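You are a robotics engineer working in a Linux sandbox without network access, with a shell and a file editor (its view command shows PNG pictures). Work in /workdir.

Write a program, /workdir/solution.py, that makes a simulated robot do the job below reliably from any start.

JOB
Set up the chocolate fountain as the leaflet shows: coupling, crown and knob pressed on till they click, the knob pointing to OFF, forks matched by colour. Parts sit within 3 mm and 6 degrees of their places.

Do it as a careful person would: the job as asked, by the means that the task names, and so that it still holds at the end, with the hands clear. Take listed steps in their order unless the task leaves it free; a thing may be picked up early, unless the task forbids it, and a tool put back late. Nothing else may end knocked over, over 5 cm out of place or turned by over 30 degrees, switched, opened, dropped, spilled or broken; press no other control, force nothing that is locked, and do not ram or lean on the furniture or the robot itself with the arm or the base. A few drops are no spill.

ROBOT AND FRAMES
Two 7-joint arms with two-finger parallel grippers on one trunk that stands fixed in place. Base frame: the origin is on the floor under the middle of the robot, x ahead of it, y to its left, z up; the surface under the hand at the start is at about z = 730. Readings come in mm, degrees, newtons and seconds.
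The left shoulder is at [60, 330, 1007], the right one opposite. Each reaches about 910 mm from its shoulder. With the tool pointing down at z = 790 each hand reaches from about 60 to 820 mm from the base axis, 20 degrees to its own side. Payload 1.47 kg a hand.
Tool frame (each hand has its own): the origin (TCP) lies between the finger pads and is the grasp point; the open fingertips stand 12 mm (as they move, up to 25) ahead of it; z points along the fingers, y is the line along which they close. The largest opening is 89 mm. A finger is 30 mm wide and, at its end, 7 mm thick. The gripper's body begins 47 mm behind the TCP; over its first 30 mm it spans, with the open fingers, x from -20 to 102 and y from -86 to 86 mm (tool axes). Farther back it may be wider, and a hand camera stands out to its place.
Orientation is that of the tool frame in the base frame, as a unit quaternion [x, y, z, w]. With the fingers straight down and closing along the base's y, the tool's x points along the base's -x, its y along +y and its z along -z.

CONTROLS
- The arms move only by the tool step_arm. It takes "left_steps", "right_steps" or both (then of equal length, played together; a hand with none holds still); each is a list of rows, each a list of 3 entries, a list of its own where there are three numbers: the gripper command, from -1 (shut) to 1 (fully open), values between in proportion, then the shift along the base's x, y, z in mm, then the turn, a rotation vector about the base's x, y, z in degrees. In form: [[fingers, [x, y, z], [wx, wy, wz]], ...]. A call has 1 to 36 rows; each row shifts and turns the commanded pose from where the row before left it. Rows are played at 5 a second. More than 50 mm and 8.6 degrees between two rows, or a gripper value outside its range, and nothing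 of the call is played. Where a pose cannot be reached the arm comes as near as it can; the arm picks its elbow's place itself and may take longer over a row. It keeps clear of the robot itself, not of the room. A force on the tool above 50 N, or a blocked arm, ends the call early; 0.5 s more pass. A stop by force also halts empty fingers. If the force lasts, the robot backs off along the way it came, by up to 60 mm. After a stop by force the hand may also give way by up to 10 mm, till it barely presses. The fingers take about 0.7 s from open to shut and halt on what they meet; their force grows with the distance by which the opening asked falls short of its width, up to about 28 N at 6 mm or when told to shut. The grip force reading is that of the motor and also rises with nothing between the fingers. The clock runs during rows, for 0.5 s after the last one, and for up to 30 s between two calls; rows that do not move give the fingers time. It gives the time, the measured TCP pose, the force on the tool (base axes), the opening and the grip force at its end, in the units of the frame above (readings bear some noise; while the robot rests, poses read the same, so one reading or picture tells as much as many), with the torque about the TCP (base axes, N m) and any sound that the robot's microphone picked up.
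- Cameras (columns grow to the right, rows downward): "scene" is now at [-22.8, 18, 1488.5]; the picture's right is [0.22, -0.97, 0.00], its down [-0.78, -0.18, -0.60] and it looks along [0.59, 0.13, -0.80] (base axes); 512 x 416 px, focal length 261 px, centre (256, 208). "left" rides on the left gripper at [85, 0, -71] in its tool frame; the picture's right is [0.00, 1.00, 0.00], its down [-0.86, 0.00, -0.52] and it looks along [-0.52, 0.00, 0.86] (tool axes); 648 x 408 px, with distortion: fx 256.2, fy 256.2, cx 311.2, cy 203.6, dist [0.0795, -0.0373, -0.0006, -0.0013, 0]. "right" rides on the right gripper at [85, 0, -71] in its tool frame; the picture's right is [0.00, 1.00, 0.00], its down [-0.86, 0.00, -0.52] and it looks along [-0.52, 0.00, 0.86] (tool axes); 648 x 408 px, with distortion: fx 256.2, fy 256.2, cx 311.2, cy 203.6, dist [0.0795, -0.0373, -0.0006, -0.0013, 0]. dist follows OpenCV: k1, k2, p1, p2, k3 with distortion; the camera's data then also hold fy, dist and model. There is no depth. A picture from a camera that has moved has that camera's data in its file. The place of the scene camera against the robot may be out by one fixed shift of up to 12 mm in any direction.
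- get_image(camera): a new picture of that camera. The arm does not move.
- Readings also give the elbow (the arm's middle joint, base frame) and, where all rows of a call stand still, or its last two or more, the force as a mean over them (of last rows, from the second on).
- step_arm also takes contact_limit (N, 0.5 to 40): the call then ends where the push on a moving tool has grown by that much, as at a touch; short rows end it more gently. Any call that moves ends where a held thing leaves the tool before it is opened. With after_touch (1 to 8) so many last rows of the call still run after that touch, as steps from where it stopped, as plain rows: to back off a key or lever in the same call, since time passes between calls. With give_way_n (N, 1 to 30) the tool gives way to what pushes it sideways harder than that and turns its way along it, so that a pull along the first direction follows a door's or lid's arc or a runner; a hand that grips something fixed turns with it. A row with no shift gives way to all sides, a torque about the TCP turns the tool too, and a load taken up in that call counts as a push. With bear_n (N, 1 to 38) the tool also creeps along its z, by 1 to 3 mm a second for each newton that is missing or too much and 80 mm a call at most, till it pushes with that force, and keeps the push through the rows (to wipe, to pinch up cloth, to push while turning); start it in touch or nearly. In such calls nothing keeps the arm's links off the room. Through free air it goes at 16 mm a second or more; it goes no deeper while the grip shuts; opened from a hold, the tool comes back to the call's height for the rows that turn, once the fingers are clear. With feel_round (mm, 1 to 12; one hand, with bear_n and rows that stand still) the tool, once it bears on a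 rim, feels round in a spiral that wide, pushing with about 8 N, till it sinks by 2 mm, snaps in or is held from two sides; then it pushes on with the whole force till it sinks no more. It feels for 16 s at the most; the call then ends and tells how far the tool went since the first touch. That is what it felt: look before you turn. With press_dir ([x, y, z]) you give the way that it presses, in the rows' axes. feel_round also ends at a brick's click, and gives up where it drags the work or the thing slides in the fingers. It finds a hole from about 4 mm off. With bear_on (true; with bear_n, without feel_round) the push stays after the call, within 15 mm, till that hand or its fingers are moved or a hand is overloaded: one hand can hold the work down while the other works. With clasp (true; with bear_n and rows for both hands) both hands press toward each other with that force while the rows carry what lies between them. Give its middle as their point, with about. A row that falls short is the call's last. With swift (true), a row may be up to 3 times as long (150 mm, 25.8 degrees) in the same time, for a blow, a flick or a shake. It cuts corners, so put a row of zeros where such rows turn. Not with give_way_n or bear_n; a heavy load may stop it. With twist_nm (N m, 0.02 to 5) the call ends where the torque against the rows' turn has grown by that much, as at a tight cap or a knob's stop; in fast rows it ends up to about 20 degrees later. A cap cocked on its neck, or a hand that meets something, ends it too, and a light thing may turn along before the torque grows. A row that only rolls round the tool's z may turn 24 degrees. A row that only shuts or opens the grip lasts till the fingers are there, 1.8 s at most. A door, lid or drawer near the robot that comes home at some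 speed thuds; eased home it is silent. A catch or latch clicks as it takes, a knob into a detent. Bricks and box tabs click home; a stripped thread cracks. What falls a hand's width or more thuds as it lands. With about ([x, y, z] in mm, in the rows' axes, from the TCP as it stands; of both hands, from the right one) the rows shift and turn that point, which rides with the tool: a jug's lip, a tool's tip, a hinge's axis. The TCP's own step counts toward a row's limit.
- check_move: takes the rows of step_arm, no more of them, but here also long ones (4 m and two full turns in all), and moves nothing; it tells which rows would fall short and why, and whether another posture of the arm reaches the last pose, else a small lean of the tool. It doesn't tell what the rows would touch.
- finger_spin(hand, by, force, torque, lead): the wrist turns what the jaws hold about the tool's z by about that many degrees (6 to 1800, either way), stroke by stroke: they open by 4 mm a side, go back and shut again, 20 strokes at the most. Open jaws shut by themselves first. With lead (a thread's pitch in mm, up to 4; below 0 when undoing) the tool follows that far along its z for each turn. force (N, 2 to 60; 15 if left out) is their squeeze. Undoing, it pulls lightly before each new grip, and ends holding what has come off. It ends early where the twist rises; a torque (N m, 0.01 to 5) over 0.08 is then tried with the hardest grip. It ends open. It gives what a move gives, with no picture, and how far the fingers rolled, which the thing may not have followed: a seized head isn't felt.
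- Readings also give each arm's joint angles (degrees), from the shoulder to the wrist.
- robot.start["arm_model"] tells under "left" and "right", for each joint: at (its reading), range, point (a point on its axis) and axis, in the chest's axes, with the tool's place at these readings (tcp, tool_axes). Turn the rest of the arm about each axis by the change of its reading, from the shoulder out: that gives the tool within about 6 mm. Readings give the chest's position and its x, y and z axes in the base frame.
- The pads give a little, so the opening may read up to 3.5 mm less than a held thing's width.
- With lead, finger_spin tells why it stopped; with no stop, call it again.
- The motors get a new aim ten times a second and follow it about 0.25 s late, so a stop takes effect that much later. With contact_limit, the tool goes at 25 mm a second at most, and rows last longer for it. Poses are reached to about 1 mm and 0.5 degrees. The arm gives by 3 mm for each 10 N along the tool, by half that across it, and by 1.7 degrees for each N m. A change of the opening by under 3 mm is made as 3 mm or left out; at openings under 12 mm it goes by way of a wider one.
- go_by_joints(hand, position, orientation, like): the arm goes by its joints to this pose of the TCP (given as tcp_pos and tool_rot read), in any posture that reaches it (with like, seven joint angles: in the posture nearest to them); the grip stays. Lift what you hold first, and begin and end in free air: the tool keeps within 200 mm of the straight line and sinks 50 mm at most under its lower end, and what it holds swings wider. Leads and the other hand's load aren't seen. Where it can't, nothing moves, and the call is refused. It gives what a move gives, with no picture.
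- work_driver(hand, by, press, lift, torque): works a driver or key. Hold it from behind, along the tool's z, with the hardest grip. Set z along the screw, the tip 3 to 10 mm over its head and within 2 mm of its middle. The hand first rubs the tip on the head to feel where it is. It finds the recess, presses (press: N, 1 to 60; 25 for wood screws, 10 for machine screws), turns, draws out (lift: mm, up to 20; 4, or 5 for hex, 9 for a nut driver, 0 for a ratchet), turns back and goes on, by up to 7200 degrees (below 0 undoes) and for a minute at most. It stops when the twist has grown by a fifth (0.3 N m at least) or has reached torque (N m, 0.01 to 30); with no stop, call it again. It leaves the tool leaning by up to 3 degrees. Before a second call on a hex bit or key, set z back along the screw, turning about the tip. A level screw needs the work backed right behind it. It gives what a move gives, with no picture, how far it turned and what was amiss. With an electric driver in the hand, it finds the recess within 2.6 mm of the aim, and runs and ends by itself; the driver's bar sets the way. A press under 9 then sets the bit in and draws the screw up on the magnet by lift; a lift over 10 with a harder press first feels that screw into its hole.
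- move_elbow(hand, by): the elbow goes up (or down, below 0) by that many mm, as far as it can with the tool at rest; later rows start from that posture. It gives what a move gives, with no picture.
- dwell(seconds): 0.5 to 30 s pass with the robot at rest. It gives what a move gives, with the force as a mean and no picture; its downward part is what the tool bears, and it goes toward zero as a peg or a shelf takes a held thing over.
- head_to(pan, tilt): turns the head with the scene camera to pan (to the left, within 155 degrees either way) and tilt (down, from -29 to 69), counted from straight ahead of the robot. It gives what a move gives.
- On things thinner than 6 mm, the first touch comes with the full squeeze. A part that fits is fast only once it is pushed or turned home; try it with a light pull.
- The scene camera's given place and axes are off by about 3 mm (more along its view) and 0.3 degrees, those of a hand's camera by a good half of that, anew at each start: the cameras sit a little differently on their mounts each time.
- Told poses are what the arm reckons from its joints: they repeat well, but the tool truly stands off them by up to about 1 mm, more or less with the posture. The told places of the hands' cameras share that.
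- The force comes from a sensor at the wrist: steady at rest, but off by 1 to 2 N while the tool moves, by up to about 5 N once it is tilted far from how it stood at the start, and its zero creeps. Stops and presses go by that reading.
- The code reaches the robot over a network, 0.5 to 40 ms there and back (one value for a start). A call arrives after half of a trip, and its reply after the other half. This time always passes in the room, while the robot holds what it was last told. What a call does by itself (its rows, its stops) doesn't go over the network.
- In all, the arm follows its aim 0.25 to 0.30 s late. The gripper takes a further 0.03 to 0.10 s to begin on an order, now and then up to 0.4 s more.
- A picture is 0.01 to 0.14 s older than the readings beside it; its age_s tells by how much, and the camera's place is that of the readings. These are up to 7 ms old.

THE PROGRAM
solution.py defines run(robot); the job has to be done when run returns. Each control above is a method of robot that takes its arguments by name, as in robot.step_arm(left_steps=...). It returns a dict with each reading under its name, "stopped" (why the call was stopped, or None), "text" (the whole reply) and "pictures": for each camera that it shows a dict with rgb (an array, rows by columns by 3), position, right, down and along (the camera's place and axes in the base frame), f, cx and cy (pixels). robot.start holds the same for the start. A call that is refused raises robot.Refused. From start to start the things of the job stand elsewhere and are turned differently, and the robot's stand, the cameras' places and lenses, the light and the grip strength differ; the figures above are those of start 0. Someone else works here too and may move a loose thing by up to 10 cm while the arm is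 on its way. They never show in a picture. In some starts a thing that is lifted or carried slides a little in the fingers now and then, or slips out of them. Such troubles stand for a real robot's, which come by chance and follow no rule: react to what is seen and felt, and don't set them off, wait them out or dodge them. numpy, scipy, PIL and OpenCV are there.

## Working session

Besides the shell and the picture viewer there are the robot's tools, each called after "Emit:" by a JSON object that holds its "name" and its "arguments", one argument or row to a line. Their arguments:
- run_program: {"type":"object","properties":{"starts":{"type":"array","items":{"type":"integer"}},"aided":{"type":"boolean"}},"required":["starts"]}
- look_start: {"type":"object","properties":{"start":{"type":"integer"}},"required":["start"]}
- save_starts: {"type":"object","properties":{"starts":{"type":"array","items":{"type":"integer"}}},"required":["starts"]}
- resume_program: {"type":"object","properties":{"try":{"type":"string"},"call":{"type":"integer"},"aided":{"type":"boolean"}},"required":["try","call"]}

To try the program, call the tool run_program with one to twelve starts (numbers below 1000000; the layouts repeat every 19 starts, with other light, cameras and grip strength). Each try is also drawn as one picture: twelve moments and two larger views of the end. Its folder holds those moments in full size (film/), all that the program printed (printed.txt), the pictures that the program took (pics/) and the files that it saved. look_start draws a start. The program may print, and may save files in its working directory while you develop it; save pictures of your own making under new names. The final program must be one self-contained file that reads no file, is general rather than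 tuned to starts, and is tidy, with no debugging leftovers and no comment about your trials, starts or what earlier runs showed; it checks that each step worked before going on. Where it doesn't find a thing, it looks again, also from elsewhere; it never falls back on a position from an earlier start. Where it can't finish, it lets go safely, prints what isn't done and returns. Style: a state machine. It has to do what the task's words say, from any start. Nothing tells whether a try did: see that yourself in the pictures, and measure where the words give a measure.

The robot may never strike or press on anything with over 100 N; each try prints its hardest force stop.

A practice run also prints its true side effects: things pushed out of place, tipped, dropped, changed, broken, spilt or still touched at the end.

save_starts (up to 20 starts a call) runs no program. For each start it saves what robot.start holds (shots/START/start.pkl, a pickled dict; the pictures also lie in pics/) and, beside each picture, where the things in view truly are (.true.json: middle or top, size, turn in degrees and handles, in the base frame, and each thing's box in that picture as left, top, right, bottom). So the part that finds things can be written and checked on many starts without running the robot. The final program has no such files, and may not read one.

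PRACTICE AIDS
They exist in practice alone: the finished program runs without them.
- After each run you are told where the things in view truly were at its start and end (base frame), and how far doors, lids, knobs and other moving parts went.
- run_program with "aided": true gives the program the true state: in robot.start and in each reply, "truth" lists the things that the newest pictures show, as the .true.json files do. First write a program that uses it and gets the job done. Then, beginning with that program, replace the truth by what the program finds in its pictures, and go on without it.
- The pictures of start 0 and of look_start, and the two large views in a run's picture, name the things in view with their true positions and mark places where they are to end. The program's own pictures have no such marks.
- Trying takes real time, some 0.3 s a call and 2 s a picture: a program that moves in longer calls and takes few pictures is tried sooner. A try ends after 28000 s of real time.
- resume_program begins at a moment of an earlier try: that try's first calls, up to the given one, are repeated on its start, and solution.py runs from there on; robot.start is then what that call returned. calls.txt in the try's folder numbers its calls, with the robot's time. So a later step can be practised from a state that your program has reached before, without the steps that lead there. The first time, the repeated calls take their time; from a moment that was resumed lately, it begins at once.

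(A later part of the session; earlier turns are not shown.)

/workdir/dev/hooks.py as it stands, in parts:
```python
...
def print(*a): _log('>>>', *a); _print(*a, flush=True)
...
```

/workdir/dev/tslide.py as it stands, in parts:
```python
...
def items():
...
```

View /workdir/runs/041_start69/film.png

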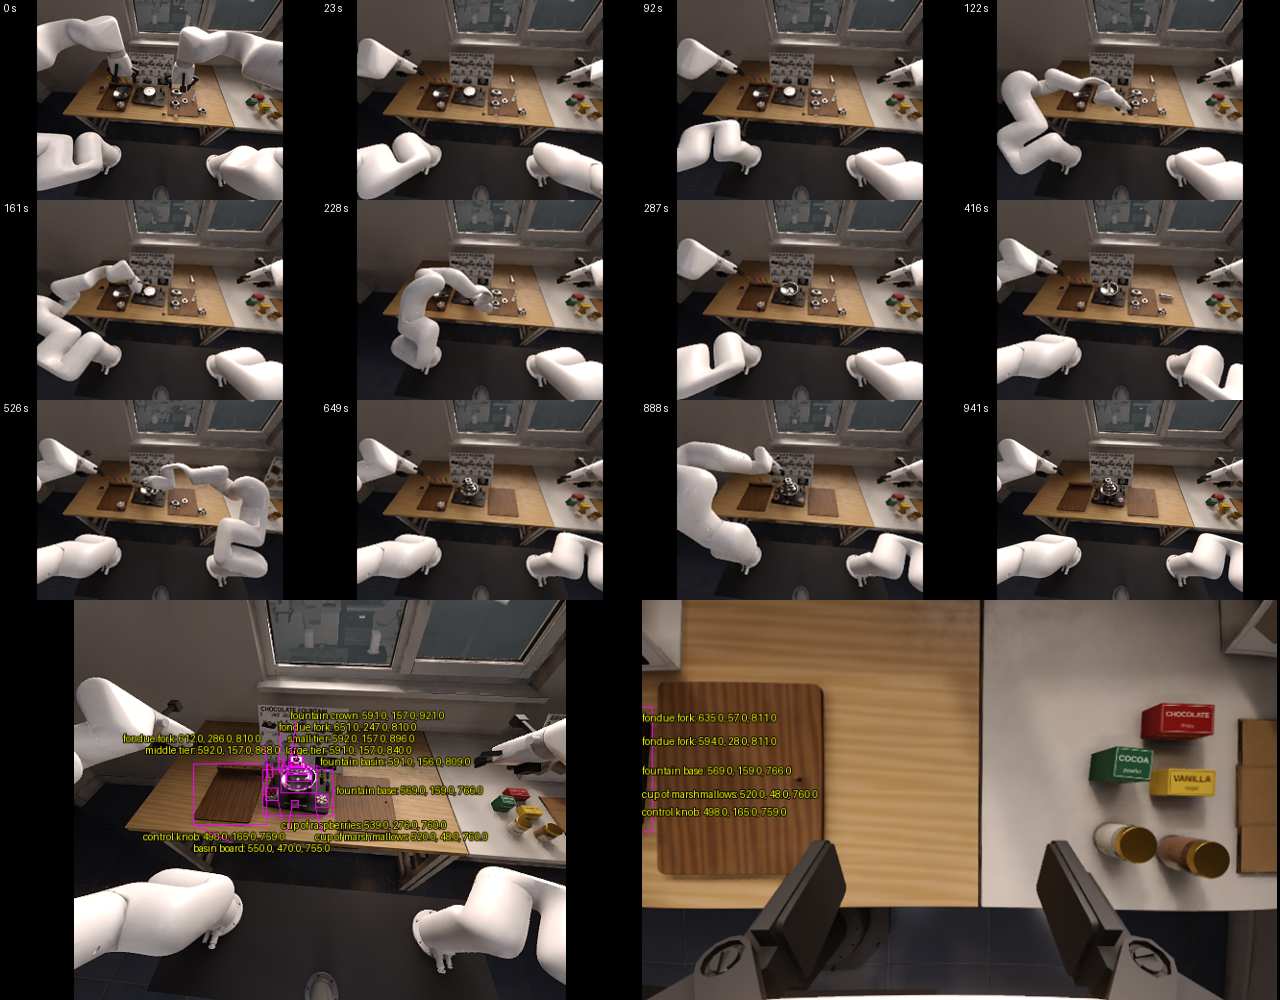

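View /workdir/runs/040_start62/film.png

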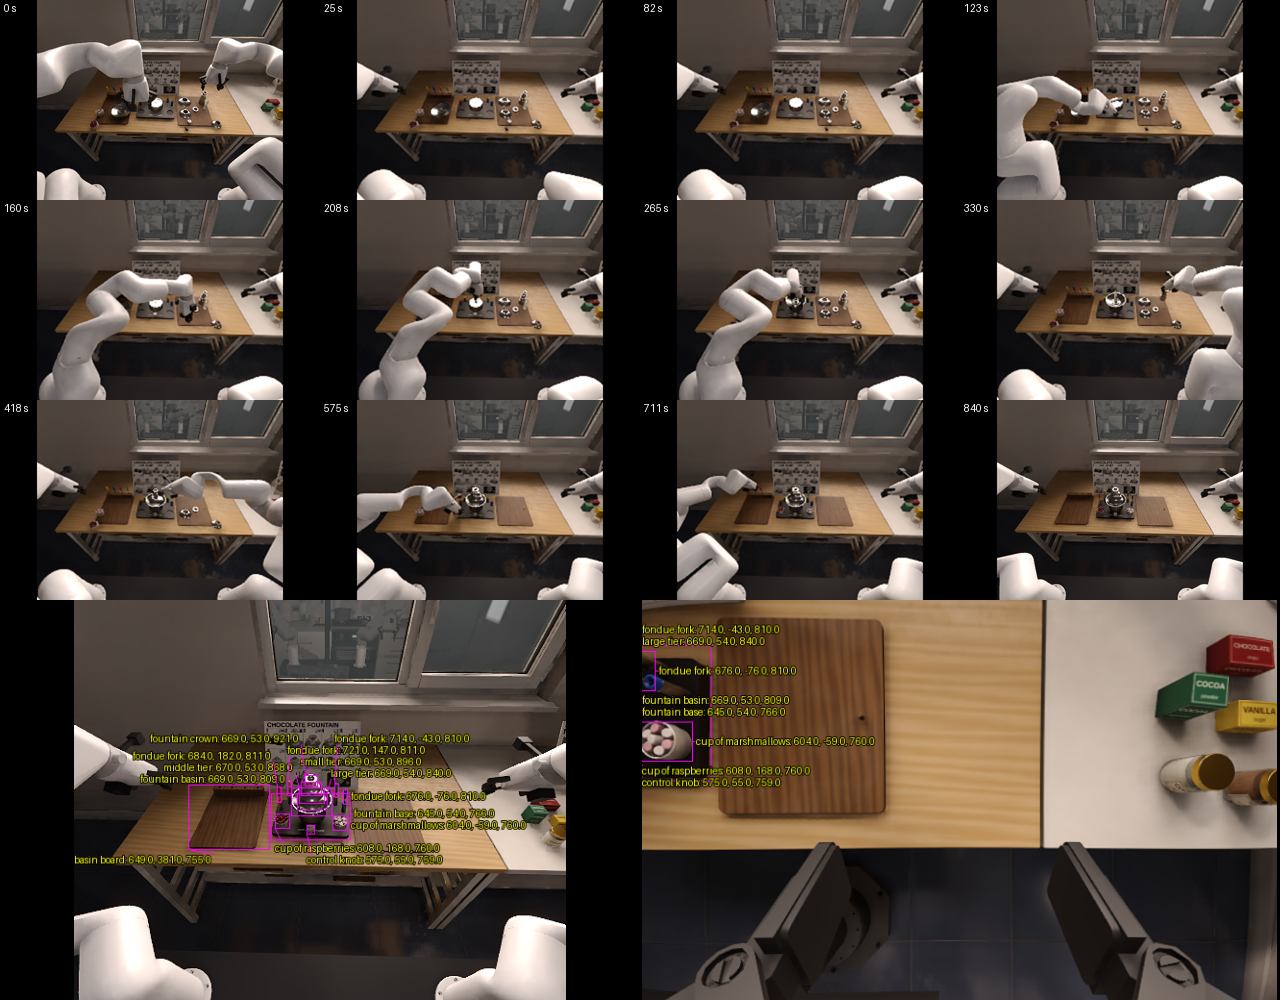

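View /workdir/runs/041_start68/film.png

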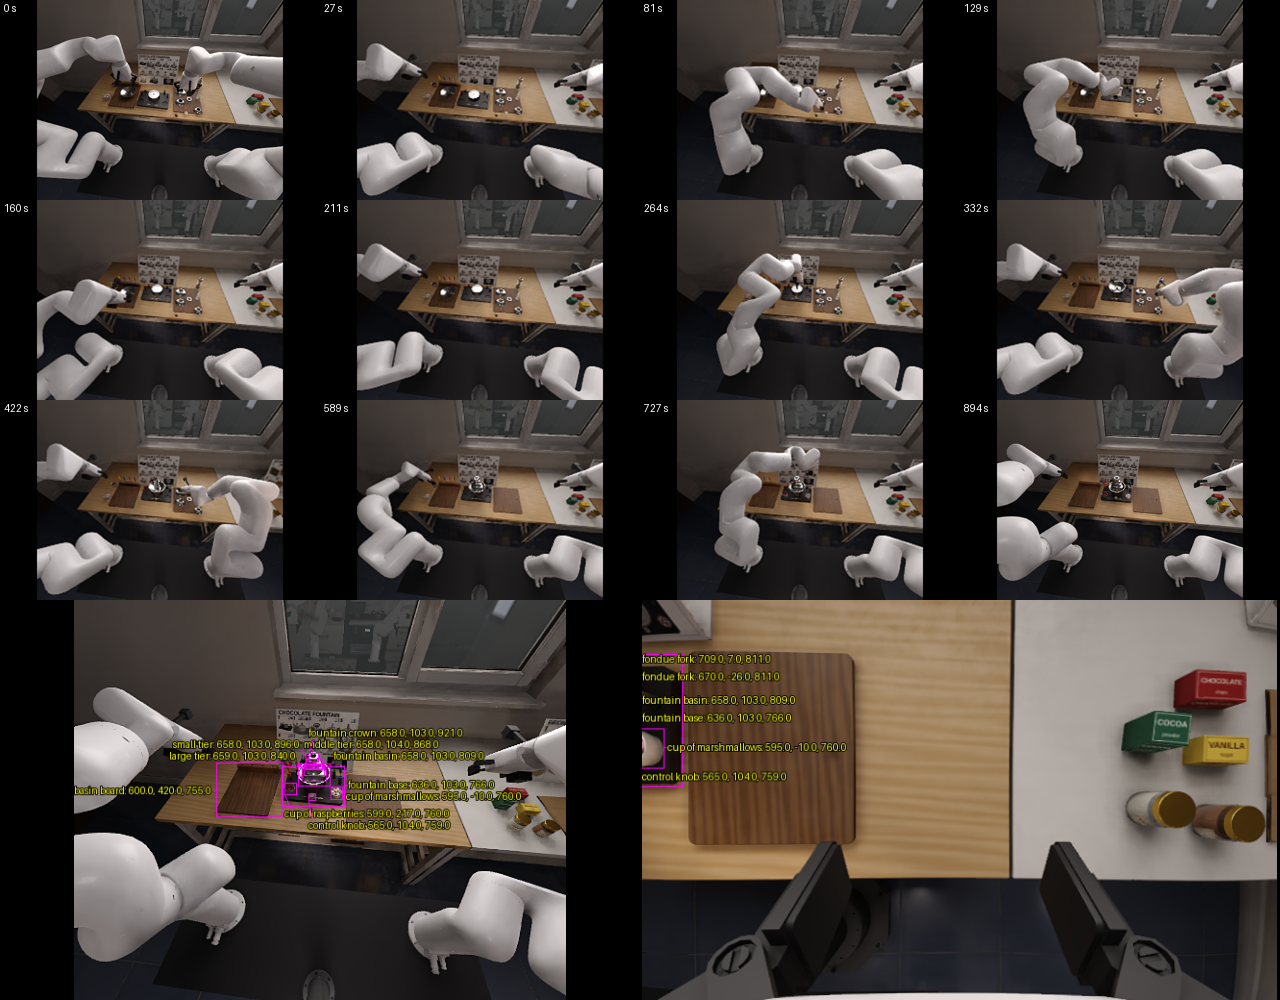

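```bash
cd /workdir; grep -n -i -E "^(TUBE|SOCKET|HOLDER|FORK|CUP|SHAFT|KNOB|SEAT)[A-Z_]* *=" solution.py | head -20
python3 - <<'E'
import numpy as np
D={67:((545.7,55.6),-92,[(559,187),(596,151),(594,-42),(551,-74)],[(487,171),(479,-56)]),
68:((658.1,103.1),-91,[(670,232),(709,199),(709,7),(670,-26)],[(599,217),(595,-10)]),
69:((591.3,156.9),-95,[(612,286),(651,247),(635,57),(594,28)],[(539,276),(520,48)]),
70:((593.3,71.4),-93,[(615,201),(651,165),(640,-26),(598,-61)],[(538,188),(525,-38)])}
for s,(c,y,f,cu) in D.items():
    a=np.radians(y+90);R=np.array([[np.cos(a),np.sin(a)],[-np.sin(a),np.cos(a)]])
    print(s,[tuple(np.round(R@(np.array(p)-c),1)) for p in f+cu])
E
```

```text
310:CUP = Lathe((0, 0), (23, 0), (27.5, 37), (24.8, 37), (24, 28), (0, 28))
311:FORK = Lathe((0, 0), (1.5, 0), (1.5, 73), (3, 73), (6, 80), (6, 117), (4, 121), (0, 121))
313:FORK_LYING = 88                  # its tilt on a level top
314:TUBE = Lathe((4.5, 20), (8, 20), (8, 62), (9.5, 62), (9.5, 72), (8, 72), (4.5, 67))
315:TUBES = [(12, 130), (50, 96), (50, -96), (12, -130)]
320:FORK_COLOURS = ("green", "blue", "yellow", "red")
331:FORK_BOARD = Group((Block((-155, -125, 0), (155, 125, BOARD_HEIGHT)), (0, 0, 0)),
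67 [(np.float64(8.7), np.float64(131.8)), (np.float64(46.9), np.float64(97.1)), (np.float64(51.7), np.float64(-95.9)), (np.float64(9.8), np.float64(-129.3)), (np.float64(-62.7), np.float64(113.3)), (np.float64(-62.8), np.float64(-113.9))]
68 [(np.float64(9.6), np.float64(129.1)), (np.float64(49.2), np.float64(96.8)), (np.float64(52.6), np.float64(-95.2)), (np.float64(14.2), np.float64(-128.9)), (np.float64(-61.1), np.float64(112.9)), (np.float64(-61.1), np.float64(-114.2))]
69 [(np.float64(9.4), np.float64(130.4)), (np.float64(51.6), np.float64(95.0)), (np.float64(52.2), np.float64(-95.7)), (np.float64(13.9), np.float64(-128.2)), (np.float64(-62.5), np.float64(114.1)), (np.float64(-61.5), np.float64(-114.7))]
70 [(np.float64(14.9), np.float64(130.6)), (np.float64(52.7), np.float64(96.5)), (np.float64(51.7), np.float64(-94.8)), (np.float64(11.6), np.float64(-132.0)), (np.float64(-61.3), np.float64(113.5)), (np.float64(-62.5), np.float64(-112.8))]
```

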